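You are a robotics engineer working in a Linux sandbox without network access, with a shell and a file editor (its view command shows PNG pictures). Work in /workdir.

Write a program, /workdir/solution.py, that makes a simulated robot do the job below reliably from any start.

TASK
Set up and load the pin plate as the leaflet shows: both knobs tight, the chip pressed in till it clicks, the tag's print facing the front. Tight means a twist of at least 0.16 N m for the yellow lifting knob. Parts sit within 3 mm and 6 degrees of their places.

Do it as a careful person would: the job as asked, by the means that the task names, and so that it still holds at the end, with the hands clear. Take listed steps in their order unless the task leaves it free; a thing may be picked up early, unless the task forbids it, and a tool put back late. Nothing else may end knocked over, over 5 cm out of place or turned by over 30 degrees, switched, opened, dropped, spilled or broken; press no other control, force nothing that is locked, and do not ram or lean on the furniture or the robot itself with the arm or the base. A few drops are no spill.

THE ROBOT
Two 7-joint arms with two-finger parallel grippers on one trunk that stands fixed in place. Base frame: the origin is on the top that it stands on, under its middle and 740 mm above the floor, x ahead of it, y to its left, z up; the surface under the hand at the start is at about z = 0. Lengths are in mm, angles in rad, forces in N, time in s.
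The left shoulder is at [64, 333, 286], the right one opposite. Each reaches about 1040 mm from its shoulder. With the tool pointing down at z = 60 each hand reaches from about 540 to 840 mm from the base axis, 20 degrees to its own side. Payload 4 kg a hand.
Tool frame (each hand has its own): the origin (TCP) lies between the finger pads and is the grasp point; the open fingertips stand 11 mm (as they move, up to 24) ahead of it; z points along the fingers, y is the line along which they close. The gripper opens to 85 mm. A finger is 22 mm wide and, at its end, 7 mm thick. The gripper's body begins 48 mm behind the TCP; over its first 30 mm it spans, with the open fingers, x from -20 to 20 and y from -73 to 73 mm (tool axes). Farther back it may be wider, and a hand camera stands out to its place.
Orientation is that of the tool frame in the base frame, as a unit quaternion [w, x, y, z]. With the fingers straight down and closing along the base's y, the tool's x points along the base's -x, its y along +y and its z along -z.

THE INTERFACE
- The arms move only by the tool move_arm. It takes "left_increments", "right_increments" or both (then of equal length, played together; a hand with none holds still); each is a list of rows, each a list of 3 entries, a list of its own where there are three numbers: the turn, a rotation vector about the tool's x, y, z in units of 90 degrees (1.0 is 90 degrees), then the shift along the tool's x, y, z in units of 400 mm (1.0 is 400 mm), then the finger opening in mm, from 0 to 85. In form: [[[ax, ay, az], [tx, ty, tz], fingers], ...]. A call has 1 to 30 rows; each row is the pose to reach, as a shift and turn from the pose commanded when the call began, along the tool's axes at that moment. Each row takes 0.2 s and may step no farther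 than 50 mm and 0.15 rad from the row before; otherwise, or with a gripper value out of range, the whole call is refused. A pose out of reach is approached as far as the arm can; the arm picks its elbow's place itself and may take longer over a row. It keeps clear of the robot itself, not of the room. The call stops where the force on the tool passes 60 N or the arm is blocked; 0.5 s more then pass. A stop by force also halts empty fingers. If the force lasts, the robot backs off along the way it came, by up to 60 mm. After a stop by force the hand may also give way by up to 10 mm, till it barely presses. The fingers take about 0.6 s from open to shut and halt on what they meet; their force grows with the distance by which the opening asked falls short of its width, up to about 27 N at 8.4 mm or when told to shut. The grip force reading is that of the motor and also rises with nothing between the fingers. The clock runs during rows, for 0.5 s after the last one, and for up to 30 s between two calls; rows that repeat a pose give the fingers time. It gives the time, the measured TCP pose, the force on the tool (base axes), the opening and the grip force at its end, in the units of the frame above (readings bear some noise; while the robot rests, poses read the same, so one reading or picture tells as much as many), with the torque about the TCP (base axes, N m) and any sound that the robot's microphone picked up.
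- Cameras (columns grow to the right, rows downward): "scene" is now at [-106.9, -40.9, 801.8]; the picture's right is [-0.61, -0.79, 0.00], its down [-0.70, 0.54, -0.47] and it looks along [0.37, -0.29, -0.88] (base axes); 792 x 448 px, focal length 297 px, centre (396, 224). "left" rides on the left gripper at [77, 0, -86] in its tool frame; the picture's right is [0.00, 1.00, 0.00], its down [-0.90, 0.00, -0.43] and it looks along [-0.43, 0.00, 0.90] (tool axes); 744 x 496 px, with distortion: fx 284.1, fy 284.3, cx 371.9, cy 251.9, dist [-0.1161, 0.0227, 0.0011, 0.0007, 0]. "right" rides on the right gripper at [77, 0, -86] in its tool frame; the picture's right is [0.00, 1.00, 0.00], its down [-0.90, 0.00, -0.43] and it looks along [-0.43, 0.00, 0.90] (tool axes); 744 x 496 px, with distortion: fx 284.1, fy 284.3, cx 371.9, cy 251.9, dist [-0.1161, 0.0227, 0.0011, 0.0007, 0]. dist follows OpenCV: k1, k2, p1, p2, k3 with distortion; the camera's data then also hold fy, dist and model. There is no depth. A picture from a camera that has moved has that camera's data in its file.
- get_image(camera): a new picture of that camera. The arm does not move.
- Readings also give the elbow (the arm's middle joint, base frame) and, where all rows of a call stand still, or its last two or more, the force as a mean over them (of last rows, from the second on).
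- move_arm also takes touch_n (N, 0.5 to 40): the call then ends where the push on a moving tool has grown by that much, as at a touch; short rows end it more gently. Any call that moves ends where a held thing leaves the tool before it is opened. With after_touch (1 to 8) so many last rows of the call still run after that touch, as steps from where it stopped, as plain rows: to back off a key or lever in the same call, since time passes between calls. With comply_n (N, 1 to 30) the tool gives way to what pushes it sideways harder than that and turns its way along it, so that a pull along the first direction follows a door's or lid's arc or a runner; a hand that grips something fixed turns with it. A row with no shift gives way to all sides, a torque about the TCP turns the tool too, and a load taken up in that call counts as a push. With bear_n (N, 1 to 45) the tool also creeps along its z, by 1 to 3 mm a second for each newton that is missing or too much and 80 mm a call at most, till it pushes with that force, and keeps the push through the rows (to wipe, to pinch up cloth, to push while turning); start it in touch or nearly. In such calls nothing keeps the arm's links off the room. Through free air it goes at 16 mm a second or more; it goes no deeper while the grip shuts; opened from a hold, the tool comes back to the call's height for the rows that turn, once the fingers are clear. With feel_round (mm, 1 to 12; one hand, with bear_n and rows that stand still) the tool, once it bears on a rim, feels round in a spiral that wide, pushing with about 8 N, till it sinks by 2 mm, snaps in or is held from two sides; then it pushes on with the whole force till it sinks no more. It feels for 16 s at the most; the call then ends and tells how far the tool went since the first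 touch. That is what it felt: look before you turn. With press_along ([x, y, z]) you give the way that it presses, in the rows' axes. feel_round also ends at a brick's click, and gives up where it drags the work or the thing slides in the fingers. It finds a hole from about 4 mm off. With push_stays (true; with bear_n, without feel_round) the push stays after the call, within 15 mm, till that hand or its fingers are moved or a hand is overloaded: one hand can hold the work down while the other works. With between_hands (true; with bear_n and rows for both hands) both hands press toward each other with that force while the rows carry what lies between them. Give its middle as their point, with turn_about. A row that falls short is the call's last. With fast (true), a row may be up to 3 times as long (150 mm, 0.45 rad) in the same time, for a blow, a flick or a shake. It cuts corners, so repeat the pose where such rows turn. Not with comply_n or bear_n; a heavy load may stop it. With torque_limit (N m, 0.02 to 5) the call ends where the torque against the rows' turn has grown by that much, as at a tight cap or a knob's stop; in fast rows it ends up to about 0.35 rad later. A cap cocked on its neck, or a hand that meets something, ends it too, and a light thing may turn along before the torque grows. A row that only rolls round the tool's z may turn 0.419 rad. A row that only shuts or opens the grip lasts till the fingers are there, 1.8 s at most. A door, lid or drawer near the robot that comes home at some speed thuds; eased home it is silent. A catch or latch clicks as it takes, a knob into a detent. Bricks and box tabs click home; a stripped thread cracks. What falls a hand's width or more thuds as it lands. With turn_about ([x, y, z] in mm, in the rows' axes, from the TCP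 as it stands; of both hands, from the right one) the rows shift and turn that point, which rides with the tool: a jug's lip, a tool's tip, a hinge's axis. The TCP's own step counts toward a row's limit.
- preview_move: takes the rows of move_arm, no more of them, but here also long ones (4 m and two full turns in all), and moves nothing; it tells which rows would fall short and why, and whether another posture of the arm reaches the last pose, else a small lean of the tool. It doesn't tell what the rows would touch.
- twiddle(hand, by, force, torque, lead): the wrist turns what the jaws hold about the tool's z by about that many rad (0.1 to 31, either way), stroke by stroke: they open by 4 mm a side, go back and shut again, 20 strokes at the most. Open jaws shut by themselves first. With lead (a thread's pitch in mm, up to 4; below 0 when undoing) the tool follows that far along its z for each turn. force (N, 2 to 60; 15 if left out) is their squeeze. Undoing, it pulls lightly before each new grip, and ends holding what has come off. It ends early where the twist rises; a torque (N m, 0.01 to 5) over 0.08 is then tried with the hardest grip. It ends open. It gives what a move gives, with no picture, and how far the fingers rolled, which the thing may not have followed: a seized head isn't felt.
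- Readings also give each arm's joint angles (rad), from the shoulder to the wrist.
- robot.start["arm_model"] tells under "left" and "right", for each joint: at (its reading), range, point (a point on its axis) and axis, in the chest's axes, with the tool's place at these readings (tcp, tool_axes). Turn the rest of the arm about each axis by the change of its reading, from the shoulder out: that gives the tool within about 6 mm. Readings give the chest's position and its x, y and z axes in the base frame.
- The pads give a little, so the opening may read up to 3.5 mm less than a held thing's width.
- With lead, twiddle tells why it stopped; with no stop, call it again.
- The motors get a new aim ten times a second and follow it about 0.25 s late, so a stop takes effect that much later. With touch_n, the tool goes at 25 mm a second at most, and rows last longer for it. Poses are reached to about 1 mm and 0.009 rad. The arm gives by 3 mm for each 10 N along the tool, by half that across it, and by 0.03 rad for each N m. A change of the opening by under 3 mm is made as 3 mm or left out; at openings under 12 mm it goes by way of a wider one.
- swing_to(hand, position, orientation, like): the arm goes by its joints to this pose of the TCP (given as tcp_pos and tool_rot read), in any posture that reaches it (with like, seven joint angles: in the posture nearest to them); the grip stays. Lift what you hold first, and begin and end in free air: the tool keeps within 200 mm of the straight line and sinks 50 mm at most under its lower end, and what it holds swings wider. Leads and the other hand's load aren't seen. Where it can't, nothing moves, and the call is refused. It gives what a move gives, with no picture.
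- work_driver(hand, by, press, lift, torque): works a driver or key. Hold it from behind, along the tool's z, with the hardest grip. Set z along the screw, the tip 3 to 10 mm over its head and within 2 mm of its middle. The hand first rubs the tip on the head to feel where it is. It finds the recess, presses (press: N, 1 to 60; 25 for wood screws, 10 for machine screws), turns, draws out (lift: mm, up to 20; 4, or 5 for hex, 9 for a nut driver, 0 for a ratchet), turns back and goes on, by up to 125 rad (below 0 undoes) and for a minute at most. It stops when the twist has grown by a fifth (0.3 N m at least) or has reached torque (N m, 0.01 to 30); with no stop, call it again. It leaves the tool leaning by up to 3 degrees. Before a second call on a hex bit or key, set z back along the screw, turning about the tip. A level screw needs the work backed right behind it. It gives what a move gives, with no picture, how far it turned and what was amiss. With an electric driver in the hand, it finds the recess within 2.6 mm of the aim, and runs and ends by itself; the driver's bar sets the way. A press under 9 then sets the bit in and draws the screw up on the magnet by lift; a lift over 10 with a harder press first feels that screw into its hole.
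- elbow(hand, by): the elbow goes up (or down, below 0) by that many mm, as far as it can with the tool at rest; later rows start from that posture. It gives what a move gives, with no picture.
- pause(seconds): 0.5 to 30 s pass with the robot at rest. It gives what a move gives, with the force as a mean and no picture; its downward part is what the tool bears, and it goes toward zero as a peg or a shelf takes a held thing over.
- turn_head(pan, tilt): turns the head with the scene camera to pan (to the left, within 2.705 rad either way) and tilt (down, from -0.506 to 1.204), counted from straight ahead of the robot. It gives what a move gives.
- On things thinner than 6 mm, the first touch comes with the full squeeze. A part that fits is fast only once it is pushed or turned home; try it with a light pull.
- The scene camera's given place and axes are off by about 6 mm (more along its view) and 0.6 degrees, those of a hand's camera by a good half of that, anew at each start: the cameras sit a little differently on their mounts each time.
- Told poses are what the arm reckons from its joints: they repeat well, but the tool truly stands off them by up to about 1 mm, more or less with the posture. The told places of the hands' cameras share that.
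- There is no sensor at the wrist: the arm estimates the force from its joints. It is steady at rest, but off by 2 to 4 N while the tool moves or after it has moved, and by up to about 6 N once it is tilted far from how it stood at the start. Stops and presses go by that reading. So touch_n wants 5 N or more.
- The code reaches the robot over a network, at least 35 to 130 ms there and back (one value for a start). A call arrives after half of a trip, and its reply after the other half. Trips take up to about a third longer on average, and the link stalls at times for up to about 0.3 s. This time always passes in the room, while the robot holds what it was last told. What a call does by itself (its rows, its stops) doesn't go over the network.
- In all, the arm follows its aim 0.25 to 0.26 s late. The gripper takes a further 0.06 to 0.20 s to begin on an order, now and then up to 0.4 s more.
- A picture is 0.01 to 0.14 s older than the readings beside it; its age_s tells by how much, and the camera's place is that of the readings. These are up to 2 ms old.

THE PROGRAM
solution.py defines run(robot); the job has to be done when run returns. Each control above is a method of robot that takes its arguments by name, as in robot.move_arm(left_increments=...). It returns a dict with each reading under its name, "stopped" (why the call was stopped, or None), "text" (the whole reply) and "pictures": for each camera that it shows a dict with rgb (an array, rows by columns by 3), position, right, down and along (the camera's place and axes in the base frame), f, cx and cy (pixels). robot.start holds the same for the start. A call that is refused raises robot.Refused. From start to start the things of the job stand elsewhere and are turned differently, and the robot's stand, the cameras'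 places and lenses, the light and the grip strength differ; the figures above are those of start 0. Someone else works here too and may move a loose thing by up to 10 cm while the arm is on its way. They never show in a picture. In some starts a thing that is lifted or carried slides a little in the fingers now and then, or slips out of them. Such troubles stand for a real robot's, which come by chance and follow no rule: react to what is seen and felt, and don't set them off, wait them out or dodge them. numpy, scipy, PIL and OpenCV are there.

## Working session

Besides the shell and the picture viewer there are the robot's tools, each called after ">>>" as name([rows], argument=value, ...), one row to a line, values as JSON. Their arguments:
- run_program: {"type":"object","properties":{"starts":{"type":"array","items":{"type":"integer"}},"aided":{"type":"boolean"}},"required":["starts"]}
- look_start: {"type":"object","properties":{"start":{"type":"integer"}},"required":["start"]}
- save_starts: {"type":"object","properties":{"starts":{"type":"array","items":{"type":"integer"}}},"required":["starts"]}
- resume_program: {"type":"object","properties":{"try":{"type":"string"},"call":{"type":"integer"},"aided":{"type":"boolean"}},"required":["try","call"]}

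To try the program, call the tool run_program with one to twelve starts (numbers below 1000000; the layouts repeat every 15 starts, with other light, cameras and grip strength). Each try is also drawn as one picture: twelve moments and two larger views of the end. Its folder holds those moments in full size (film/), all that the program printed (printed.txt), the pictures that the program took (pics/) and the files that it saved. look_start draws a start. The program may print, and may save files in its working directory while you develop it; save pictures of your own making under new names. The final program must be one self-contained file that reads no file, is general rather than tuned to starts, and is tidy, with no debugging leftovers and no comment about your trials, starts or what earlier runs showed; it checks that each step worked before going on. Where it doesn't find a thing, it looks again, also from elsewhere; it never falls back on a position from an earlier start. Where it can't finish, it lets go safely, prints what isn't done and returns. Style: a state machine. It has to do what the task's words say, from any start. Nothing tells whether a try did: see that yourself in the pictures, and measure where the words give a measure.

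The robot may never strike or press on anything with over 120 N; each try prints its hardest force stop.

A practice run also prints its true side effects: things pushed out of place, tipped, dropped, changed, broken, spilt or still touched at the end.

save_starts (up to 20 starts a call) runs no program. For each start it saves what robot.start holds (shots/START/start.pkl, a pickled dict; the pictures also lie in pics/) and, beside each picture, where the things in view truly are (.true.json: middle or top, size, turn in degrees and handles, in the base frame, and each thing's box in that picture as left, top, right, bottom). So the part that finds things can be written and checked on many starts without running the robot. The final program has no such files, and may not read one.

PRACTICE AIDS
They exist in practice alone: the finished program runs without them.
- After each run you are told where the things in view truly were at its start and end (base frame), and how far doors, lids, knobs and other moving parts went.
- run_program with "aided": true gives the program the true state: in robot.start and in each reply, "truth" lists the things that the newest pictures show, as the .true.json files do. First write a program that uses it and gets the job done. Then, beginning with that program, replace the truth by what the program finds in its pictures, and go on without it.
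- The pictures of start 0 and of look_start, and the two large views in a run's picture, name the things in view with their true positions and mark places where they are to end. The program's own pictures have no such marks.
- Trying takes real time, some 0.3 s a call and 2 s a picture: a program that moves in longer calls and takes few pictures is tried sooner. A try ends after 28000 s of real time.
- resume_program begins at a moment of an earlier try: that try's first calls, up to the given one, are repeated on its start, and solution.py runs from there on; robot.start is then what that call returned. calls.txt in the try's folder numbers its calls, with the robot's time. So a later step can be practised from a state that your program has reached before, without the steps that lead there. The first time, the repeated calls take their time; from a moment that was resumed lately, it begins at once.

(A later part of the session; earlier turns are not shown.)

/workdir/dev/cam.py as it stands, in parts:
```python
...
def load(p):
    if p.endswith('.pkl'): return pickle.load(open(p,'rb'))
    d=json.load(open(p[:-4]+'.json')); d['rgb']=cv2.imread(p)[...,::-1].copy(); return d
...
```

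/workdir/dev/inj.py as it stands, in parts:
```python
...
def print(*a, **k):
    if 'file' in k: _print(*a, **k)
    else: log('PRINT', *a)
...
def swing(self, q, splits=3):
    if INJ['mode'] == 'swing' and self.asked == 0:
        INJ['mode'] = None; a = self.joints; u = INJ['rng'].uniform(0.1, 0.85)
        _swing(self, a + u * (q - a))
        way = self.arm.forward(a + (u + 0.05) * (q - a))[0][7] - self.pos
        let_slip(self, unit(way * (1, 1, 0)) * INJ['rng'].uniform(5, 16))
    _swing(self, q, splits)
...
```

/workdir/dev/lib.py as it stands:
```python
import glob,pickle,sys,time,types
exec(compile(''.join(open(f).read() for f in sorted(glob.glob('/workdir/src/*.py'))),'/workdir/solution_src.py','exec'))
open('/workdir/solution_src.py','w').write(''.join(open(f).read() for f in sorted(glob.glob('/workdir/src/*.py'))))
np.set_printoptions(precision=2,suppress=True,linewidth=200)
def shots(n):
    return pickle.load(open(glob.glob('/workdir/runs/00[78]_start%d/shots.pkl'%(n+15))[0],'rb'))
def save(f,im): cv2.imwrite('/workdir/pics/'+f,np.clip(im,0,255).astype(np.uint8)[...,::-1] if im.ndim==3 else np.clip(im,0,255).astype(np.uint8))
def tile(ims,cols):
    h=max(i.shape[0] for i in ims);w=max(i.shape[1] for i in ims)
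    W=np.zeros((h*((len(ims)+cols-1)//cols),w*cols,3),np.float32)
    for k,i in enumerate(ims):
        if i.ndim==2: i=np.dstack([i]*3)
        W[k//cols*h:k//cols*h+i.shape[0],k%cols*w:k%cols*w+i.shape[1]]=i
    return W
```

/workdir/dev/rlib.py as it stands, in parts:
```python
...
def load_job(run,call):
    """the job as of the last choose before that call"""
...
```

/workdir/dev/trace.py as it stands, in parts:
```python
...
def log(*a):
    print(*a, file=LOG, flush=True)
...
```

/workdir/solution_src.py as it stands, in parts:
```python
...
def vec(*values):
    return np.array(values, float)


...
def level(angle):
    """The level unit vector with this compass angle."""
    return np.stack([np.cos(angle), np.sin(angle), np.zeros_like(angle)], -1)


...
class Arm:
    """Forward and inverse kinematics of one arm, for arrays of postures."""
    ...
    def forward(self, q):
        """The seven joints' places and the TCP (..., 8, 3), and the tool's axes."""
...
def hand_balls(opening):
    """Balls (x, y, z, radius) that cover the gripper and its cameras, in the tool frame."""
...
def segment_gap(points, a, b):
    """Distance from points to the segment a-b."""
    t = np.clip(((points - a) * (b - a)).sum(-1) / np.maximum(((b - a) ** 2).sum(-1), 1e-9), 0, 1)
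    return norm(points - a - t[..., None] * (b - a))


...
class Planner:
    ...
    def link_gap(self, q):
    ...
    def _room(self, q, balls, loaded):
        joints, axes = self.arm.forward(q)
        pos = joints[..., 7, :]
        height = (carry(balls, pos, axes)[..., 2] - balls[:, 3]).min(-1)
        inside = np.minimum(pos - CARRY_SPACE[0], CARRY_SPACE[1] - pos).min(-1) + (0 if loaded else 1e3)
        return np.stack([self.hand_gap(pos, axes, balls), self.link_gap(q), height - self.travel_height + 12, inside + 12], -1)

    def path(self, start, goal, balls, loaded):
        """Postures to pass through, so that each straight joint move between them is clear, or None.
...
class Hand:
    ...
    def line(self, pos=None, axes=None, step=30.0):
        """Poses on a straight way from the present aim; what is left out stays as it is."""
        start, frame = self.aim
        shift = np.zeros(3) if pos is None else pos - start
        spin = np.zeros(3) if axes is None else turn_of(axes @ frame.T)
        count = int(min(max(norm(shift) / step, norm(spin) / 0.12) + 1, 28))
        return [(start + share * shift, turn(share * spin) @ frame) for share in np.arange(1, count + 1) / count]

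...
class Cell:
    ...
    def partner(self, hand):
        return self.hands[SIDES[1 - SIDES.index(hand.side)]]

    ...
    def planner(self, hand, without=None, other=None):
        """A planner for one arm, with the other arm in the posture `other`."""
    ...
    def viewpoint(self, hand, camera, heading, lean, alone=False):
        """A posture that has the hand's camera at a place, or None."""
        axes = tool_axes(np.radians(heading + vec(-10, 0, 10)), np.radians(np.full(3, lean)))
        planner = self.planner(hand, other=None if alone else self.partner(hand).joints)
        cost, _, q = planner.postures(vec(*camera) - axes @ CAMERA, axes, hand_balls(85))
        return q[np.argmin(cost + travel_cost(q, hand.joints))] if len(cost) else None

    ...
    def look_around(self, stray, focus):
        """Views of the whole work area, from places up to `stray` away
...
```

```bash
cd /workdir; cat dev/trace.py dev/rlib.py dev/ev.sh; ls runs/023_start69 | head -30; sed -n 135,152p runs/023_start69/calls.txt | cut -c1-400
```

```text
# ======== development tracing (not part of the final program)
import pickle, time, types
np.set_printoptions(precision=2, suppress=True, linewidth=250)
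LOG = open('log.txt', 'a')
COUNT = [0]
def log(*a):
    print(*a, file=LOG, flush=True)
_print = print
def print(*a, **k):
    _print(*a, **k)
    if 'file' not in k: log('PRINT', *a)
def lean_of(ax): return np.degrees(np.arcsin(ax[2,0])),np.degrees(np.arctan2(ax[0,1],-ax[1,1]))
def show(t):
    return '%s %s%s->%s%s %s c%.1f open%.0f pick(l%.0f h%.0f) place(l%.0f h%.0f) foot%s'%(t.part.kind.name,t.part.middle.round(1),'' if t.part.upright else 'L' if abs(t.part.axis[2])<.5 else 'U',t.goal.place.middle.round(1),'' if t.goal.step else ' RELAY'+('' if t.goal.place.upright else ' lying'),t.pick.hand.side,t.cost,t.opening,*lean_of(t.pick.axes),*lean_of(t.place.axes),t.grasp.part.foot)
TRUTH = [None]
def truth_near(p, d=45):
    t = TRUTH[0] or []; t = t['things'] if isinstance(t, dict) else t
    return [(o['name'], o['centre'], o['tilt'], o['yaw']) for o in t if norm(np.array(o['centre']) - p) < d and 'plate' not in o['name'] and 'rack' not in o['name']]
_call = Hand.call
def call(self, control, **a):
    r = _call(self, control, **a); COUNT[0] += 1
    if 'truth' in r: TRUTH[0] = r['truth']
    opts = {k: v for k, v in a.items() if k in ('touch_n', 'bear_n', 'feel_round', 'torque_limit')}
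    rows = a.get(self.side + '_increments')
    extra = [l for l in r['text'].split('\n') if l and not l.startswith(('stopped', 'left_', 'right_', 'chest', 'head', 'clock', 'truth', 'left joints', 'right joints'))]
    if control == 'get_image':
        p = r['pictures'][self.side]
        log('    %d t%.0f picture %d' % (COUNT[0], self.readings['clock'], len(PICS)), self.side, 'truth', truth_near(self.pos - 20 * UP, 90) if len(truth_near(self.pos - 20 * UP, 90)) < 3 else '...')
        PICS.append(1)
        pickle.dump((self.side, p, types.SimpleNamespace(pos=self.pos, axes=self.axes, opening=self.opening, side=self.side), r.get('truth')), open('p%03d.pkl' % (len(PICS) - 1), 'wb'))
    else:
        log('    %d t%.0f' % (COUNT[0], r['clock']), control[:5], self.side[0], len(rows) if rows else '', opts or '', 'pos', self.pos, 'F', self.force, 'T', np.array(self._read('ft_torque')), 'op', self.opening, 'gf', self._read('gripper_force'), 'q', self.joints if control == 'swing_to' or opts else '', r['stopped'] or '', ' | '.join(extra)[:300])
    return r
PICS = []
Hand.call = call
def traced(name):
    f = getattr(Job, name)
    def g(self):
        t0 = time.process_time()
        log(name.upper() + (' ' + show(self.move) if name == 'fetch' else ''))
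        try:
            return f(self)
        finally:
            if name == 'survey':
                log('  plate', self.cell.plate, self.cell.mounts, self.cell.bench and self.cell.bench.leaflet)
                log('  parts', [(p.kind.name[:3], p.middle.round().astype(int).tolist(), round(p.axis[2])) for p in self.cell.parts])
                log('  done', [int(g.done) for g in self.goals], 'cpu %.1f' % (time.process_time() - t0))
            if name == 'choose':
                c = self.cell
                pickle.dump(dict(plate=(c.plate.origin, c.plate.yaw), mounts=c.mounts, bench=c.bench.__dict__, parts=[(p.kind.name, p.foot, p.frame) for p in c.parts],
                    goals=[(g.place.kind.name, g.place.foot, g.done, c.parts.index(g.part) if g.part else None) for g in self.goals]), open('state%04d.pkl' % COUNT[0], 'wb'))
    g.__name__ = name
    setattr(Job, name, g)
for _n in 'survey choose fetch lift carry seat thread release drag press tighten recover leave'.split():
    if hasattr(Job, _n): traced(_n)
_bias = Cell.bias
def bias(self, hand, point):
    b = _bias(self, hand, point); log('  bias', b, 'at', point); return b
Cell.bias = bias
_sp = Job._sight_part
def sight_part(self, views, reach):
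    was = self.move.part.middle
    try:
        return _sp(self, views, reach)
    finally:
        p = self.move.part
        log('  sighted', p.middle, 'moved', p.middle - was, 'score %.2f' % fit_resting(p, views[-1:], self.cell.plate, 1)[1], truth_near(was, 20))
Job._sight_part = sight_part
_sg = Job._sighting
def sighting(self, goal, views):
    r = _sg(self, goal, views)
    if len(views) == 1 or r[1] > 0.2: log('  sighting', goal.place.kind.name, goal.place.middle, 'score %.2f' % r[1], r[0].middle - goal.place.middle, truth_near(goal.place.middle, 20) if len(views) == 1 else '')
    return r
Job._sighting = sighting
_can = Hand.can_roll
def can_roll(self, angle):
    COUNT[0] += 1
    r = _can(self, angle); log('    %d preview' % COUNT[0], angle, r); return r
Hand.can_roll = can_roll
BYNAME = {k.name: k for k in KINDS}
def restore(robot, run_name, call, state=None):
    st = pickle.load(open('/workdir/shots/0/start.pkl', 'rb'))
    r = robot.pause(seconds=0.5); COUNT[0] = call + 1
    st.update(r)
    try: robot.start = st
    except Exception: robot.start.update(st)
    J = Job(robot); c = J.cell
    s = pickle.load(open('/workdir/runs/%s/state%04d.pkl' % (run_name, state or call), 'rb'))
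    c.plate = Plate(*s['plate']); c.mounts = s['mounts']; c.bench = Bench.__new__(Bench); c.bench.__dict__.update(s['bench'])
    c.parts = [Part(BYNAME[k], f, m) for k, f, m in s['parts']]
    G = leaflet_goals(c.plate)
    for k, f, done, i in s['goals']:
        g = min(G, key=lambda g: norm(g.place.foot - f)); g.done = done; g.part = None if i is None else c.parts[i]; J.goals.append(g)
    return J
def steps(J, state, until):
    while state and not until(state):
        try: state = state()
        except Setback as e:
            print(state.__name__, e); J.setbacks += 1; state = J.recover if J.setbacks < 3 else None
    return state
exec(open('/workdir/dev/lib.py').read())
import re
BYNAME={k.name:k for k in KINDS}
NAMES={'nest pin':PIN,'green order tag':TAG,'blue data chip':CHIP,'yellow lifting knob':KNOB,'brass billet':BRASS,'aluminium billet':ALUMINIUM}
def surveys(run):
    """per survey: picture numbers, last call number"""
    out=[];on=False
    for l in open('/workdir/runs/%s/log.txt'%run):
        if l.startswith('SURVEY'): out.append([[],0]);on=True
        elif l[0]!=' ' : on=False
        elif on:
            m=re.match(r'\s+(\d+) t\d+ picture (\d+)',l)
            if m: out[-1][0].append(int(m[2]));out[-1][1]=int(m[1])
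    return out
def load_job(run,call):
    """the job as of the last choose before that call"""
    st=pickle.load(open('/workdir/shots/0/start.pkl','rb'))
    J=Job(types.SimpleNamespace(start=st));c=J.cell
    fs=sorted(glob.glob('/workdir/runs/%s/state*.pkl'%run));prev=[f for f in fs if int(f[-8:-4])<call]
    s=pickle.load(open(prev[-1] if prev else fs[0],'rb'))
    c.plate=Plate(*s['plate']);c.mounts=s['mounts'];c.bench=Bench.__new__(Bench);c.bench.__dict__.update(s['bench'])
    if prev:
        c.parts=[Part(BYNAME[k],f,m) for k,f,m in s['parts']];G=leaflet_goals(c.plate)
        for k,f,done,i in s['goals']:
            g=min(G,key=lambda g:norm(g.place.foot-f));g.done=done;g.part=None if i is None else c.parts[i];J.goals.append(g)
    def setq(h,q):
        p,a=h.arm.forward(q);c.readings[h.side+'_joint angles']=q;c.readings[h.side+'_tcp_pos']=p[7]
    for h in c.hands.values(): setq(h,c.parking[h.side]);h.swing=(lambda q,h=h:setq(h,q));h.grip=lambda o:0
    return J
def load_views(run,ids,c):
    V=[];T={}
    for i in ids:
        s,p,h,t=pickle.load(open('/workdir/runs/%s/p%03d.pkl'%(run,i),'rb'))
        V.append(c.anchor(View(p,h,c.mounts[s])))
        t=t or [];t=t['things'] if isinstance(t,dict) else t
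        for o in t:
            if o['name'] in NAMES: T[(o['name'],*o['centre'])]=o
    return V,list(T.values())
def crop(v,p,r,size):
    u=v.project(p);d=norm(p-v.origin);s=r*v.focal[0]/d
    M=np.float32([[2*s/size,0,u[0]-s],[0,2*s/size,u[1]-s]])
    return cv2.warpAffine(v.rgb,M,(size,size),flags=cv2.INTER_CUBIC|cv2.WARP_INVERSE_MAP)
#!/bin/sh
# usage: dev/ev.sh RUN  -> events of each start of a run
for d in /workdir/runs/$1_start*; do echo "== $d"; grep -E "^(DROP|PRINT|  TRUE|DRAG${2:+|$2})" $d/log.txt | grep -v -e "Not done" -e leaflet -e "soft jaw" -e "data chip.*tilt 180.*found" | uniq | cut -c1-${W:-165}; done
calls.txt
film
film.png
log.txt
p000.pkl
p001.pkl
p002.pkl
p003.pkl
p004.pkl
p005.pkl
p006.pkl
p007.pkl
p008.pkl
p009.pkl
p010.pkl
p011.pkl
p012.pkl
p013.pkl
p014.pkl
p015.pkl
p016.pkl
p017.pkl
p018.pkl
p019.pkl
p020.pkl
p021.pkl
p022.pkl
p023.pkl
p024.pkl
p025.pkl
135 282.0 s get_image
136 284.8 s swing_to
137 284.8 s get_image
138 287.3 s swing_to
139 287.3 s get_image
140 290.0 s swing_to
141 290.0 s get_image
142 294.6 s swing_to
143 294.6 s get_image
144 299.0 s swing_to
145 299.0 s get_image
146 305.6 s swing_to
147 306.5 s move_arm
148 308.5 s move_arm
149 309.6 s move_arm
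150 310.6 s move_arm
151 312.2 s swing_to
152 317.4 s swing_to
```

```bash
cd /workdir; grep -n -E "^ ?(14[0-9]|13[5-9]) " runs/023_start69/log.txt | cut -c1-420 | head -40; cat dev/inj.py dev/y1.py
```

```text
# ======== development only: drops parts on purpose to practise the recovery
MOST_SETBACKS, MOST_MOVES = 40, 120
RATES = {PIN: 0.22, TAG: 0.5, CHIP: 0.4, KNOB: 0.35, BRASS: 0.25, ALUMINIUM: 0.25}
TIMES, MODES, FIRST, COUNT_FIRST = 1, ['lift', 'swing', 'swing', 'descent'], None, 0
INJ = dict(rng=None, mode=None, tried=[], n=0)
def print(*a, **k):
    if 'file' in k: _print(*a, **k)
    else: log('PRINT', *a)
def let_slip(hand, vel=np.zeros(3)):
    w = hand.opening; pos, axes = hand.aim
    poses = [(pos + vel * k, axes) for k in range(1, 6)]
    rows = hand.rows(poses)
    for r in rows[2:]: r[2] = min(w + 5, 85)
    hand.call('move_arm', **{hand.side + '_increments': rows}); hand.aim = poses[-1]
    hand.grip(0); INJ['mode'] = None; INJ['n'] += 1
    log('DROP', INJ['n'], INJ['what'], 'at', hand.pos)
    if norm(vel): hand.move(pos)
_lift = Job.lift
def lift(self):
    t, rng = self.move, INJ['rng']; hand = t.pick.hand
    INJ['mode'] = None
    if t.goal.step and INJ['tried'].count(id(t.goal)) < TIMES:
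        INJ['tried'].append(id(t.goal))
        if rng.uniform() < RATES[t.part.kind]:
            INJ['mode'] = rng.choice(MODES); INJ['what'] = (t.part.kind.name, str(INJ['mode']))
    if INJ['mode'] == 'lift':
        log('LIFT'); pos = hand.aim[0]
        hand.move(pos + 16 * UP, step=6); hand.move(pos + rng.uniform(16, t.pick.rise) * UP); let_slip(hand)
        hand.move(pos + t.pick.rise * UP); self._check_grip()
    return _lift(self)
Job.lift = lift
_swing = Hand.swing
def swing(self, q, splits=3):
    if INJ['mode'] == 'swing' and self.asked == 0:
        INJ['mode'] = None; a = self.joints; u = INJ['rng'].uniform(0.1, 0.85)
        _swing(self, a + u * (q - a))
        way = self.arm.forward(a + (u + 0.05) * (q - a))[0][7] - self.pos
        let_slip(self, unit(way * (1, 1, 0)) * INJ['rng'].uniform(5, 16))
    _swing(self, q, splits)
Hand.swing = swing
_touch = Hand.touch
def touch(self, pos, axes=None, force=8.0):
    if INJ['mode'] == 'descent' and self.asked == 0:
        self.move(self.aim[0] + INJ['rng'].uniform(0, 0.6) * (pos - self.aim[0])); let_slip(self)
    return _touch(self, pos, axes, force)
Hand.touch = touch
SEEN_TRUTH = {}
_picture = Cell.picture
def picture(self, hand):
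    v = _picture(self, hand)
    t = TRUTH[0] or []; t = t['things'] if isinstance(t, dict) else t
    for o in t: SEEN_TRUTH[(o['name'], *o['centre'])] = o
    return v
Cell.picture = picture
_survey = Job.survey
def survey(self):
    SEEN_TRUTH.clear()
    try: return _survey(self)
    finally:
        for o in SEEN_TRUTH.values():
            if o['centre'][1] > 190: continue
            near = min(self.cell.parts, key=lambda p: norm(p.middle - o['centre']), default=None)
            d = norm(near.middle - o['centre']) if near else 99
            if d > 4 or o['tilt'] > 3:
                log('  TRUE', o['name'], o['centre'], 'tilt', o['tilt'], 'yaw', o['yaw'], 'MISSED' if d > 4 else 'found', '%.1f' % d, near and near.axis)
Job.survey = survey
def run(robot):
    INJ['rng'] = np.random.default_rng(int(np.asarray(robot.start['pictures']['scene']['rgb'], np.int64).sum()))
    J = Job(robot)
    if FIRST:
        _goals = leaflet_goals
        def goals(plate):
            G = _goals(plate); F = [g for g in G if g.place.kind in FIRST]
            for i in INJ['rng'].permutation(len(F))[:COUNT_FIRST]: F[i].step = 0.5
            return G
        globals()['leaflet_goals'] = goals
        _choose = Job.choose
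        def choose(self):
            return _choose(self) if self.checked_step == 0.5 else self.leave
        Job.choose = choose
    J.run()
    _print('drops', INJ['n'], 'setbacks', J.setbacks, 'done', ''.join(str(int(g.done)) for g in J.goals))
TIMES, MODES, FIRST, COUNT_FIRST = 2, ['swing'], (TAG,), 1
RATES[TAG] = 1.0
MOST_SETBACKS = 8
```

```bash
cd /workdir; grep -n -E "^ +(13[0-9]|14[0-9]|15[0-3]) t" runs/023_start69/log.txt | cut -c1-420 | head -40; grep -n -i -E "leaflet|plate" runs/023_start69/log.txt | cut -c1-600 | head -5; cat runs/023_start69/printed.txt | tail -20 | cut -c1-400
```

```text
179:    130 t274 swing r   pos [ 178.7 -701.1  316.7] F [-0.5  1.5 -2.8] T [-0.17  0.11  0.06] op 85.2 gf 0.0 q [-1.14  0.22  0.08  1.58  0.07  1.37 -1.94]  
180:    131 t274 picture 34 right truth []
181:    132 t278 swing r   pos [  68.5 -519.4  293.5] F [ 0.2 -2.3 -2.3] T [0.09 0.07 0.12] op 85.2 gf 0.1 q [-1.47 -0.27  0.04  2.13  0.02  1.29 -0.62]  
182:    133 t278 picture 35 right truth []
183:    134 t282 swing r   pos [ 330.5 -413.2  222.9] F [-2.1 -2.   0.1] T [ 0.11 -0.13  0.12] op 85.2 gf 0.0 q [-0.48  0.06 -0.18  2.1   0.01  0.99 -0.3 ]  
184:    135 t282 picture 36 right truth []
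185:    136 t285 swing r   pos [ 290.3 -244.9  281.9] F [-1.1  0.  -1.5] T [-0.06 -0.19 -0.05] op 85.2 gf 0.0 q [ 0.12  0.02 -0.18  1.94 -0.04  1.35 -0.21]  
186:    137 t285 picture 37 right truth []
187:    138 t287 swing r   pos [ 266.2 -376.5  167.3] F [ 0.2  2.2 -1.9] T [-0.29  0.14  0.2 ] op 85.2 gf 0.0 q [-0.43  0.07  0.01  2.34 -0.19  0.84 -0.8 ]  
188:    139 t287 picture 38 right truth []
189:    140 t290 swing r   pos [ 203.6 -570.4  319. ] F [-0.4  1.1 -1.7] T [-0.01 -0.01 -0.05] op 85.2 gf 0.0 q [-0.99 -0.06  0.04  1.88  0.    1.32 -0.13]  
190:    141 t290 picture 39 right truth []
191:    142 t295 swing r   pos [ 172.7 -645.7  124.4] F [-1.2  0.4  0.6] T [-0.09 -0.21 -0.04] op 85.2 gf 0.1 q [-1.24  0.35 -0.01  2.13  0.01  0.67  1.16]  
192:    143 t295 picture 40 right truth []
193:    144 t299 swing r   pos [  56.4 -582.3  143.8] F [ 0.3  0.8 -2.2] T [-0.1   0.13  0.15] op 85.2 gf 0.2 q [-2.42  0.27 -0.98  2.32  0.36  0.7   2.42]  
194:    145 t299 picture 41 right truth []
195:    146 t306 swing r   pos [ 256.2 -572.4   93.4] F [ 1.4  1.2 -1.8] T [-0.2  -0.24 -0.07] op 85.2 gf 0.0 q [-2.42  1.05 -0.98  2.52 -1.69  0.08  2.29] stopped (right hand): the arm was blocked (upper arm on something outside); the commanded pose is now the measured one the right upper arm leant on something, up to 91 N | hardest press of base, trunk or arm so far: 89 N | stops so far: 1
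201:    147 t306 move_ r 4  pos [ 256.8 -570.7   95.2] F [ 1.6  1.  -0.9] T [-0.1  -0.06 -0.08] op 85.2 gf 0.1 q  stopped in row 2 (right hand): the arm was blocked (upper arm on something outside); the commanded pose is now the measured one the right upper arm leant on something, up to 87 N | hardest press of base, trunk or arm so far: 89 N | stops so far: 2
204:    148 t308 move_ r 3  pos [ 267.8 -570.4   95.3] F [-1.2  0.6 -1.2] T [-0.06 -0.37 -0.08] op 85.2 gf 0.1 q  stopped in row 2 (right hand): the arm was blocked (upper arm on something outside); the commanded pose is now the measured one the right upper arm leant on something, up to 77 N | hardest press of base, trunk or arm so far: 89 N | stops so far: 3
207:    149 t310 move_ r 3  pos [ 267.4 -571.   123.9] F [ 1.5  1.  -3.5] T [-0.25 -0.39 -0.1 ] op 85.2 gf 0.1 q   hardest press of base, trunk or arm so far: 89 N | stops so far: 3
209:    150 t311 move_ r 2  pos [ 267.5 -571.   123.7] F [ 1.3  1.  -3.6] T [-0.26 -0.41 -0.11] op 85.2 gf 0.0 q   hardest press of base, trunk or arm so far: 89 N | stops so far: 3
210:    151 t312 swing r   pos [ 182.4 -715.4  134.2] F [ 2.4  1.8 -3.2] T [-0.41  0.04 -0.18] op 85.2 gf 0.1 q [-2.28  0.54 -0.81  2.36 -1.61  0.14  1.64]  hardest press of base, trunk or arm so far: 89 N | stops so far: 3
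211:    152 t317 swing r   pos [ 146.4 -645.5  297.4] F [-1.4 -1.4 -2.5] T [ 0.25 -0.36  0.06] op 85.2 gf 0.1 q [-2.32  0.41 -1.49  1.78 -2.66 -1.4   0.85]  hardest press of base, trunk or arm so far: 89 N | stops so far: 3
212:    153 t317 picture 42 right truth []
25:  plate Plate(origin=array([ 200.  , -488.53,    0.13]), yaw=np.float64(0.0012891058946870142)) {'right': array([ 3.34,  0.15,  3.17,  0.  , -0.  , -0.  ]), 'left': array([-0.55,  2.81, -3.35, -0.01, -0.  ,  0.  ])} (array([ -48.59, -510.36,    0.13]), np.float64(0.11344640137963143), np.float64(214.99999999999994))
118:  plate Plate(origin=array([ 200.  , -488.53,    0.13]), yaw=np.float64(0.0012891058946870142)) {'right': array([ 3.34,  0.15,  3.17,  0.  , -0.  , -0.  ]), 'left': array([-0.55,  2.81, -3.35, -0.01, -0.  ,  0.  ])} (array([ -49.32, -510.7 ,    0.13]), np.float64(0.12217304763960307), np.float64(216.0))
196:  plate Plate(origin=array([ 200.  , -488.53,    0.13]), yaw=np.float64(0.0012891058946870142)) {'right': array([ 3.34,  0.15,  3.17,  0.  , -0.  , -0.  ]), 'left': array([-0.55,  2.81, -3.35, -0.01, -0.  ,  0.  ])} (array([ -49.32, -510.7 ,    0.13]), np.float64(0.12217304763960307), np.float64(216.0))
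241:  plate Plate(origin=array([ 200.  , -488.53,    0.13]), yaw=np.float64(0.0012891058946870142)) {'right': array([ 3.34,  0.15,  3.17,  0.  , -0.  , -0.  ]), 'left': array([-0.55,  2.81, -3.35, -0.01, -0.  ,  0.  ])} (array([ -49.81, -506.73,    0.13]), np.float64(0.12217304763960307), np.float64(221.99999999999997))
245:  TRUE leaflet [-142.0, -520.0, 133.0] tilt 0 yaw 97.0 MISSED 231.5 [0. 0. 1.]
drops 2 setbacks 8 done 00000000000000000000
```

```bash
cd /workdir; cat dev/lib.py | head -30; sed -n 160,178p runs/023_start69/log.txt | cut -c1-260; cat > dev/t45.py <<'E'
exec(open('/workdir/dev/rlib.py').read())
J=load_job('023_start69',146);c=J.cell;h=c.hands['right']
q0=vec(-2.42,0.27,-0.98,2.32,0.36,0.7,2.42)
h.swing(q0)
for focus in [vec(132,-613),vec(133,-615)]:
  for heading in (180,270):
    cam=vec(*focus,220)+85*level(np.radians(heading))
    q=c.viewpoint(h,cam,heading,0);print(heading,q,None if q is None else h.arm.forward(q)[0][7])
    if q is not None:
        P=c.planner(h,None,c.partner(h).joints)
        print(P.path(q0,q,hand_balls(85),False))
qb=vec(-2.42,1.05,-0.98,2.52,-1.69,0.08,2.29)
print(h.arm.forward(qb)[0]);print(P.link_gap(qb[None]), P._room(qb[None],hand_balls(85),False))
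print(h.arm.limits)
E
OPENBLAS_NUM_THREADS=1 python3 dev/t45.py
```

```text
import glob,pickle,sys,time,types
exec(compile(''.join(open(f).read() for f in sorted(glob.glob('/workdir/src/*.py'))),'/workdir/solution_src.py','exec'))
open('/workdir/solution_src.py','w').write(''.join(open(f).read() for f in sorted(glob.glob('/workdir/src/*.py'))))
np.set_printoptions(precision=2,suppress=True,linewidth=200)
def shots(n):
    return pickle.load(open(glob.glob('/workdir/runs/00[78]_start%d/shots.pkl'%(n+15))[0],'rb'))
def save(f,im): cv2.imwrite('/workdir/pics/'+f,np.clip(im,0,255).astype(np.uint8)[...,::-1] if im.ndim==3 else np.clip(im,0,255).astype(np.uint8))
def tile(ims,cols):
    h=max(i.shape[0] for i in ims);w=max(i.shape[1] for i in ims)
    W=np.zeros((h*((len(ims)+cols-1)//cols),w*cols,3),np.float32)
    for k,i in enumerate(ims):
        if i.ndim==2: i=np.dstack([i]*3)
        W[k//cols*h:k//cols*h+i.shape[0],k%cols*w:k%cols*w+i.shape[1]]=i
    return W
    117 t251 move_ r 1  pos [ 170.1 -750.    83.3] F [-1.9  2.2 -1.2] T [-0.2  -0.2  -0.17] op 14.4 gf 0.0 q   
    118 t254 move_ r 10 {'touch_n': 10} pos [ 170.2 -749.5   45.2] F [-0.6 -0.7 -0.6] T [-0.04 -0.01  0.2 ] op 14.4 gf 0.0 q [-1.36  0.88  0.02  1.47 -0.09  1.18 -0.15]  
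    119 t255 move_ r 2  pos [ 170.1 -749.5   45.4] F [-0.4 -1.1 -0.9] T [0.03 0.04 0.21] op 3.2 gf 30.6 q   
LIFT
    120 t256 move_ r 3  pos [ 169.7 -749.7   61.3] F [-0.7  0.5 -2.3] T [-0.09 -0.02  0.07] op 3.2 gf 30.8 q   
    121 t257 move_ r 3  pos [ 170.  -749.6  125.8] F [-0.5  1.  -2. ] T [-0.13 -0.01  0.15] op 3.2 gf 30.9 q   
CARRY
    122 t258 swing r   pos [ 159.9 -715.7  126.3] F [-1.1 -1.  -2.4] T [ 0.1  -0.07  0.03] op 3.2 gf 31.3 q [-1.36  0.69  0.03  1.56 -0.09  1.28 -0.15]  
    123 t260 move_ r 5  pos [ 144.1 -661.1  126.4] F [-0.3 -0.8 -1.9] T [ 0.27 -0.13  0.11] op 8.0 gf 0.1 q   
    124 t261 move_ r 2  pos [ 144.9 -660.6  126.5] F [-0.9  0.4 -2.8] T [ 0.06 -0.14  0.03] op 0.0 gf 29.1 q   
DROP 2 ('tag', 'swing') at [ 144.9 -660.6  126.5]
    125 t262 move_ r 2  pos [ 160.4 -716.   126.6] F [-2.9  1.2 -0.7] T [-0.36 -0.32  0.02] op 0.0 gf 29.1 q   
    126 t264 swing r   pos [ 131.7 -613.4  125.5] F [-1.5 -0.5 -1.2] T [ 0.01 -0.21  0.13] op 0.0 gf 28.8 q [-1.36  0.51  0.05  1.94 -0.1   1.08 -0.1 ]  
PRINT carry: the jaws do not hold the tag as they should
RECOVER
    127 t265 move_ r 2  pos [ 132.5 -612.7  125.4] F [-1.  -0.6 -1.2] T [ 0.04 -0.11  0.13] op 0.0 gf 28.6 q   
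    128 t266 move_ r 2  pos [ 132.5 -612.7  125.4] F [-1.  -0.5 -1.2] T [ 0.03 -0.14  0.13] op 8.0 gf 0.0 q   
SURVEY
    129 t267 move_ r 2  pos [ 132.5 -612.7  125.3] F [-0.9 -0.6 -1.2] T [ 0.05 -0.12  0.13] op 85.2 gf 0.0 q   
180 [-0.69  0.33  0.84  2.24  2.76 -0.72  1.62] [ 122.84 -626.39  134.  ]
[array([-0.69,  0.33,  0.84,  2.24,  2.76, -0.72,  1.62])]
270 [-1.38  0.26  0.    2.23 -0.    0.65 -0.02] [ 118.63 -622.17  134.  ]
[array([-1.38,  0.26,  0.  ,  2.23, -0.  ,  0.65, -0.02])]
180 [-0.7   0.33  0.83  2.23  2.76 -0.72  1.62] [ 123.84 -628.39  134.  ]
[array([-0.7 ,  0.33,  0.83,  2.23,  2.76, -0.72,  1.62])]
270 [-1.38  0.26  0.    2.23 -0.    0.66 -0.02] [ 119.63 -624.17  134.  ]
[array([-1.38,  0.26,  0.  ,  2.23, -0.  ,  0.66, -0.02])]
[[  60.   -330.    157.5 ]
 [  56.48 -325.93  285.8 ]
 [ -84.82 -441.74  390.47]
 [-217.48 -563.17  499.72]
 [ -61.52 -564.96  361.35]
 [  15.51 -565.58  288.68]
 [ 145.79 -569.87  183.49]
 [ 256.31 -573.41   94.39]]
[16.52] [[  54.32   16.52  -14.92 1106.39]]
[[-3.05  3.05]
 [-2.2   2.2 ]
 [-3.05  3.05]
 [ 0.03  2.53]
 [-3.05  3.05]
 [-2.04  2.04]
 [-3.05  3.05]]
```

```bash
cd /workdir; cat > dev/t45.py <<'E'
exec(open('/workdir/dev/rlib.py').read())
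J=load_job('023_start69',146);c=J.cell;h=c.hands['right']
h.swing(vec(-1.36,0.51,0.05,1.94,-0.1,1.08,-0.1))
for i in range(9+17): c.random.uniform(-1,1,(6,4))
sw=h.swing
def swing(q): print('   swing',q,h.arm.forward(q)[0][7]);sw(q)
h.swing=swing
c.picture=lambda hand:print('picture')
try: c.look_around(60.,vec(132.5,-612.7,125))
except Exception as e: print(e)
E
OPENBLAS_NUM_THREADS=1 python3 dev/t45.py | head -30
```

```text
   swing [-1.2   0.22  0.    1.58  0.08  1.38 -1.97] [ 179.2 -700.8  316.7]
picture
   swing [-1.53 -0.27 -0.    2.12 -0.    1.29 -0.6 ] [  68.73 -519.48  293.72]
picture
   swing [-0.3   0.05  0.    2.11 -0.    0.99 -0.29] [ 330.18 -413.28  223.17]
picture
   swing [ 0.3   0.02 -0.    1.95 -0.04  1.35 -0.2 ] [ 290.28 -245.45  281.85]
picture
   swing [-0.44  0.07  0.    2.34 -0.19  0.85 -0.8 ] [ 266.48 -377.18  167.7 ]
picture
   swing [-1.04 -0.06 -0.    1.88 -0.    1.32 -0.14] [ 204.16 -570.63  319.23]
picture
   swing [-1.23  0.34  0.    2.14 -0.    0.66  1.17] [ 173.57 -644.89  124.19]
picture
   swing [-2.44  0.28 -1.01  2.32  0.37  0.71  2.4 ] [  57.22 -581.41  144.39]
picture
   swing [-2.27  0.27 -1.07  2.42 -2.74 -0.63  1.18] [ 109.57 -545.09  131.04]
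picture
   swing [-1.86  0.38 -0.73  2.22 -2.73 -0.67  2.17] [ 147.51 -616.81  124.08]
picture
   swing [-1.38  0.15  0.    1.61 -0.    1.38 -0.37] [ 133.37 -694.17  334.  ]
picture
picture
picture
'NoneType' object has no attribute 'correct'
```

```bash
cd /workdir; cat > dev/t46.py <<'E'
exec(open('/workdir/dev/rlib.py').read())
st=pickle.load(open('/workdir/shots/0/start.pkl','rb'))
A={'r':Arm(st,'right'),'l':Arm(st,'left')}
D=[]
for run in sorted(glob.glob('/workdir/runs/0[12]*_start*')):
    try:
        T={int(l.split()[0]):float(l.split()[1]) for l in open(run+'/calls.txt') if l[0].isdigit()}
        L=open(run+'/log.txt').read().split('\n')
    except Exception as e: continue
    last={}
    for l in L:
        m=re.match(r'\s+(\d+) t(\d+) (swing|move_) ([rl]) .*? q (\[[^\]]*\])?',l)
        if not m: continue
        n=int(m[1]);s=m[4];q=np.array(m[5][1:-1].split(),float) if m[5] else None
        if m[3]=='swing' and last.get(s) is not None and n in T and n-1 in T and abs(T[n]-int(m[2]))<1:
            D.append((run[-11:],n,s,T[n]-T[n-1],last[s],q))
        last[s]=q
print(len(D))
pickle.dump(D,open('/workdir/dev/swings.pkl','wb'))
import matplotlib
E
OPENBLAS_NUM_THREADS=1 python3 dev/t46.py; cat > dev/t47.py <<'E'
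exec(open('/workdir/dev/rlib.py').read())
st=pickle.load(open('/workdir/shots/0/start.pkl','rb'))
A={'r':Arm(st,'right'),'l':Arm(st,'left')}
D=pickle.load(open('/workdir/dev/swings.pkl','rb'))
x=np.array([np.abs(d[5]-d[4]).max() for d in D]);t=np.array([d[3] for d in D])
im=np.full((700,1000,3),255,np.uint8)
for a,b,d in zip(x,t,D): cv2.circle(im,(int(a*150),699-int(b*45)),2,(255,0,0) if d[2]=='r' else (0,0,255),-1)
for k in range(7): cv2.line(im,(k*150,0),(k*150,699),(200,200,200))
for k in range(0,16,2): cv2.line(im,(0,699-k*45),(999,699-k*45),(200,200,200))
save('sw.png',im)
E
OPENBLAS_NUM_THREADS=1 python3 dev/t47.py
```

```text
2109Traceback (most recent call last):
  File "/workdir/dev/t46.py", line 20, in <module>
    import matplotlib
ModuleNotFoundError: No module named 'matplotlib'
```

View /workdir/pics/sw.png

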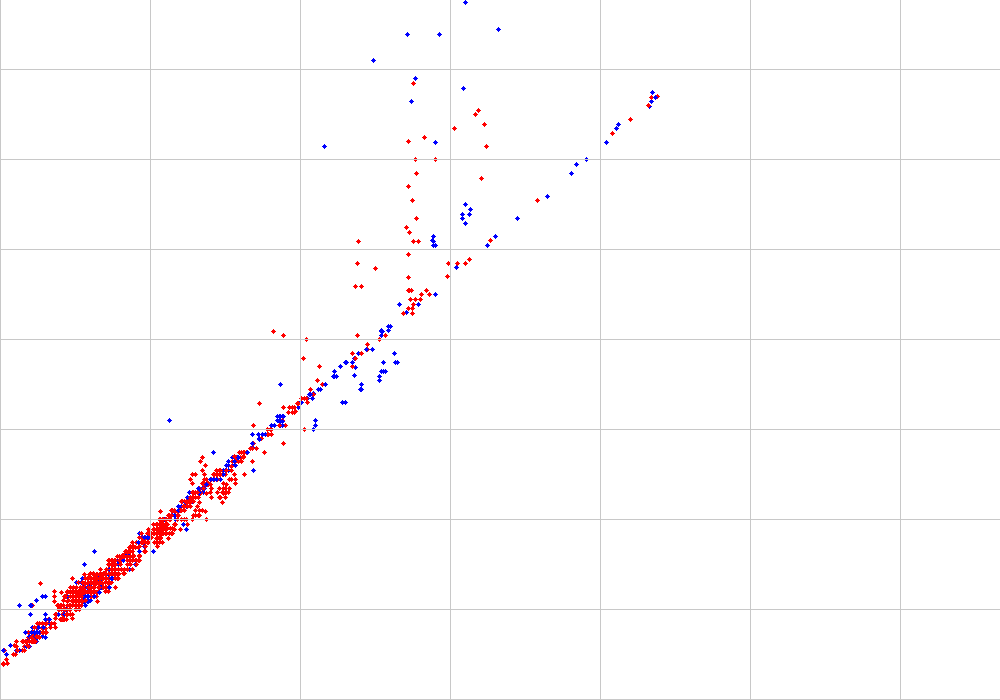

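```bash
cd /workdir; cat > dev/t47.py <<'E'
exec(open('/workdir/dev/rlib.py').read())
st=pickle.load(open('/workdir/shots/0/start.pkl','rb'))
A={'r':Arm(st,'right'),'l':Arm(st,'left')}
D=pickle.load(open('/workdir/dev/swings.pkl','rb'))
D.append(('x',146,'r',99,vec(-2.42,0.27,-0.98,2.32,0.36,0.7,2.42),vec(-2.27,0.27,-1.07,2.42,-2.74,-0.63,1.18)))
R=[]
for run,n,s,t,a,b in D:
    q=np.linspace(a,b,60);p=A[s].forward(q)[0][:,7]
    dev=segment_gap(p,p[0],p[-1]).max();sink=min(p[0,2],p[-1,2])-p[:,2].min()
    ex=t-(0.8+2.9*np.abs(b-a).max())
    R.append((ex,dev,sink,np.abs(b-a).max(),run,n,s,a,b))
for r in sorted(R,key=lambda r:-r[0])[:70]: print('%.1f dev%.0f sink%.0f max%.2f'%r[:4],*r[4:7],r[8]-r[7])
print()
ok=[r for r in R if r[0]<0.8]
print('ok max dev',sorted(round(r[1]) for r in ok)[-10:],'sink',sorted(round(r[2]) for r in ok)[-10:])
E
OPENBLAS_NUM_THREADS=1 python3 dev/t47.py
```

```text
89.2 dev205 sink0 max3.10 x 146 r [ 0.15  0.   -0.09  0.1  -3.1  -1.33 -1.24]
30.3 dev306 sink0 max1.80 022_start63 331 l [ 0.46 -1.8   1.4   1.34  0.58 -0.01  1.69]
30.1 dev105 sink0 max2.87 022_start62 131 l [ 0.67 -0.78  1.3  -0.02  0.58  0.39  2.87]
30.0 dev96 sink0 max2.72 022_start60 535 l [ 0.8  -0.66  1.53  0.12  0.43  0.21  2.72]
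30.0 dev123 sink0 max2.93 022_start62 196 l [ 0.8  -0.9   1.4   0.12  0.55  0.37  2.93]
30.0 dev122 sink0 max2.94 023_start66 119 l [ 0.8  -0.89  1.4   0.11  0.55  0.37  2.94]
30.0 dev7 sink0 max0.63 022_start60 161 l [-0.01 -0.27  0.31  0.32 -0.01  0.12  0.63]
29.9 dev91 sink23 max3.64 020_start47 64 l [-2.51  0.27 -1.44 -0.05  0.33  0.17  3.64]
29.9 dev79 sink5 max3.64 020_start52 350 l [-2.46  0.33 -1.47 -0.27  0.34  0.34  3.64]
29.9 dev122 sink0 max2.61 017_start30 155 l [ 0.8  -0.9   1.38  0.17  0.59  0.34  2.61]
29.9 dev89 sink15 max3.30 020_start47 362 l [-2.37  0.04 -1.45  0.21  0.36  0.17  3.3 ]
29.9 dev72 sink9 max3.06 017_start32 146 l [-2.3   0.24 -1.42 -0.13  0.37  0.32  3.06]
29.9 dev82 sink0 max2.89 022_start60 579 l [ 0.71 -0.52  1.5  -0.06  0.42  0.25  2.89]
29.9 dev106 sink0 max2.89 022_start61 352 l [ 0.67 -0.78  1.31 -0.03  0.58  0.41  2.89]
29.9 dev107 sink0 max2.89 022_start68 277 l [ 0.69 -0.78  1.34 -0.02  0.57  0.4   2.89]
29.9 dev80 sink0 max2.65 022_start60 513 l [ 0.71 -0.46  1.52 -0.2   0.44  0.32  2.65]
29.9 dev97 sink0 max3.10 022_start60 491 l [ 0.66 -0.6   1.53 -0.02  0.41  0.28  3.1 ]
29.9 dev96 sink0 max3.10 022_start60 63 l [ 0.66 -0.6   1.53 -0.03  0.4   0.3   3.1 ]
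29.9 dev96 sink0 max3.10 022_start60 409 l [ 0.63 -0.6   1.5  -0.02  0.41  0.29  3.1 ]
29.9 dev87 sink0 max2.86 022_start60 623 l [ 0.69 -0.53  1.52 -0.07  0.43  0.27  2.86]
29.9 dev74 sink22 max3.24 020_start52 394 l [-2.37  0.26 -1.49 -0.06  0.37  0.22  3.24]
29.9 dev73 sink8 max3.07 020_start52 328 l [-2.3   0.24 -1.41 -0.14  0.37  0.32  3.07]
29.9 dev75 sink14 max3.14 020_start52 306 l [-2.34  0.23 -1.45 -0.08  0.38  0.27  3.14]
29.9 dev294 sink0 max1.90 022_start60 322 l [ 0.42 -1.63  1.59  1.33  0.41 -0.1   1.9 ]
29.9 dev73 sink5 max3.04 020_start52 416 l [-2.31  0.16 -1.45 -0.09  0.37  0.35  3.04]
29.9 dev119 sink0 max3.73 022_start60 557 l [ 0.57 -0.72  1.57  0.08  0.35  0.27  3.73]
29.9 dev74 sink9 max3.18 023_start67 157 l [-2.24  0.11 -1.39  0.06  0.36  0.24  3.18]
29.9 dev90 sink25 max3.63 017_start32 56 l [-2.54  0.28 -1.49 -0.05  0.34  0.17  3.63]
29.9 dev88 sink13 max3.32 020_start52 372 l [-2.34  0.03 -1.42  0.21  0.35  0.17  3.32]
29.8 dev75 sink15 max3.13 022_start64 926 l [-2.38  0.24 -1.5  -0.09  0.38  0.28  3.13]
29.8 dev75 sink6 max3.17 020_start52 438 l [-2.37  0.44 -1.4  -0.35  0.36  0.34  3.17]
29.8 dev74 sink14 max3.14 020_start52 266 l [-2.34  0.24 -1.46 -0.09  0.38  0.28  3.14]
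29.1 dev77 sink7 max3.64 020_start47 340 l [-2.46  0.33 -1.48 -0.25  0.33  0.34  3.64]
28.3 dev96 sink0 max3.09 020_start48 254 l [ 0.62 -0.6   1.49 -0.02  0.4   0.28  3.09]
28.0 dev106 sink0 max2.87 022_start62 282 l [ 0.66 -0.78  1.3  -0.03  0.59  0.4   2.87]
27.2 dev117 sink0 max3.85 022_start60 601 l [ 0.54 -0.7   1.56  0.05  0.35  0.27  3.85]
27.2 dev76 sink15 max2.87 017_start32 111 l [-2.23  0.1  -1.38  0.12  0.38  0.2   2.87]
27.1 dev100 sink22 max3.83 022_start64 1072 l [-2.51  0.14 -1.43  0.12  0.33  0.14  3.83]
26.7 dev85 sink0 max3.13 020_start48 437 l [ 0.6  -0.4   1.55 -0.29  0.39  0.34  3.13]
26.6 dev187 sink0 max2.74 023_start67 404 l [-2.31 -0.8  -1.45  1.34  0.43 -0.2   2.74]
26.5 dev75 sink6 max3.17 020_start47 428 l [-2.4   0.44 -1.43 -0.35  0.36  0.33  3.17]
25.9 dev105 sink0 max2.89 022_start61 244 l [ 0.68 -0.78  1.31 -0.03  0.58  0.41  2.89]
24.3 dev67 sink12 max2.41 022_start64 1041 l [-2.18  0.17 -1.41 -0.01  0.43  0.27  2.41]
23.5 dev211 sink0 max2.89 023_start67 358 l [-2.42 -0.86 -1.88  1.41  0.84 -0.23  2.89]
23.4 dev91 sink0 max3.21 020_start48 393 l [ 0.62 -0.58  1.47  0.    0.4   0.23  3.21]
23.4 dev155 sink0 max2.66 023_start67 224 l [-2.28 -0.67 -1.44  1.02  0.41  0.    2.66]
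22.6 dev106 sink0 max2.89 022_start62 514 l [ 0.69 -0.78  1.32 -0.02  0.58  0.41  2.89]
22.5 dev105 sink0 max2.88 023_start66 71 l [ 0.66 -0.77  1.31 -0.02  0.57  0.39  2.88]
22.4 dev75 sink14 max3.13 023_start67 109 l [-2.36  0.23 -1.48 -0.08  0.38  0.27  3.13]
22.3 dev76 sink14 max3.13 022_start64 169 l [-2.37  0.23 -1.48 -0.08  0.38  0.27  3.13]
22.2 dev97 sink0 max3.09 020_start57 23 l [ 0.63 -0.6   1.5  -0.02  0.42  0.28  3.09]
22.2 dev104 sink0 max2.99 020_start48 415 l [ 0.7  -0.67  1.54 -0.03  0.41  0.38  2.99]
22.0 dev75 sink15 max3.13 020_start47 296 l [-2.36  0.23 -1.47 -0.08  0.37  0.28  3.13]
22.0 dev106 sink0 max2.89 022_start63 432 l [ 0.66 -0.78  1.3  -0.02  0.57  0.4   2.89]
21.8 dev74 sink19 max3.24 020_start47 384 l [-2.35  0.25 -1.47 -0.06  0.37  0.22  3.24]
21.4 dev95 sink0 max3.09 020_start48 349 l [ 0.62 -0.6   1.48 -0.02  0.41  0.29  3.09]
21.2 dev123 sink0 max3.26 020_start48 371 l [ 0.64 -0.8   1.52  0.27  0.39  0.18  3.26]
20.9 dev105 sink0 max2.88 023_start69 23 l [ 0.68 -0.78  1.31 -0.03  0.57  0.4   2.88]
20.7 dev105 sink0 max3.45 020_start48 459 l [ 0.64 -0.66  1.55  0.07  0.37  0.23  3.45]
20.6 dev101 sink0 max3.28 023_start69 181 l [ 0.54 -0.68  1.32 -0.15  0.53  0.42  3.28]
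20.1 dev73 sink9 max3.06 020_start47 318 l [-2.33  0.24 -1.45 -0.14  0.38  0.32  3.06]
20.1 dev105 sink0 max3.52 023_start69 211 l [ 0.61 -0.73  1.36 -0.13  0.52  0.42  3.52]
20.0 dev99 sink0 max3.09 022_start63 1069 l [ 0.69 -0.72  1.34 -0.07  0.55  0.37  3.09]
18.8 dev106 sink0 max2.90 023_start66 23 l [ 0.69 -0.77  1.35 -0.02  0.57  0.4   2.9 ]
18.4 dev106 sink0 max2.89 017_start30 23 l [ 0.7  -0.78  1.33 -0.02  0.57  0.39  2.89]
18.3 dev106 sink0 max2.89 020_start51 23 l [ 0.66 -0.78  1.31 -0.03  0.56  0.4   2.89]
17.9 dev105 sink0 max2.88 020_start46 23 l [ 0.67 -0.78  1.3  -0.02  0.58  0.4   2.88]
17.9 dev106 sink0 max2.88 023_start65 59 l [ 0.67 -0.78  1.31 -0.03  0.58  0.41  2.88]
17.9 dev218 sink0 max2.74 022_start62 411 l [ 0.6  -1.43  1.36  0.52  0.6   0.43  2.74]
17.7 dev103 sink0 max2.88 023_start65 23 l [ 0.67 -0.77  1.3  -0.02  0.58  0.39  2.88]

ok max dev [291, 293, 296, 300, 310, 311, 311, 365, 408, 412] sink [25, 26, 27, 27, 27, 28, 28, 30, 31, 40]
```

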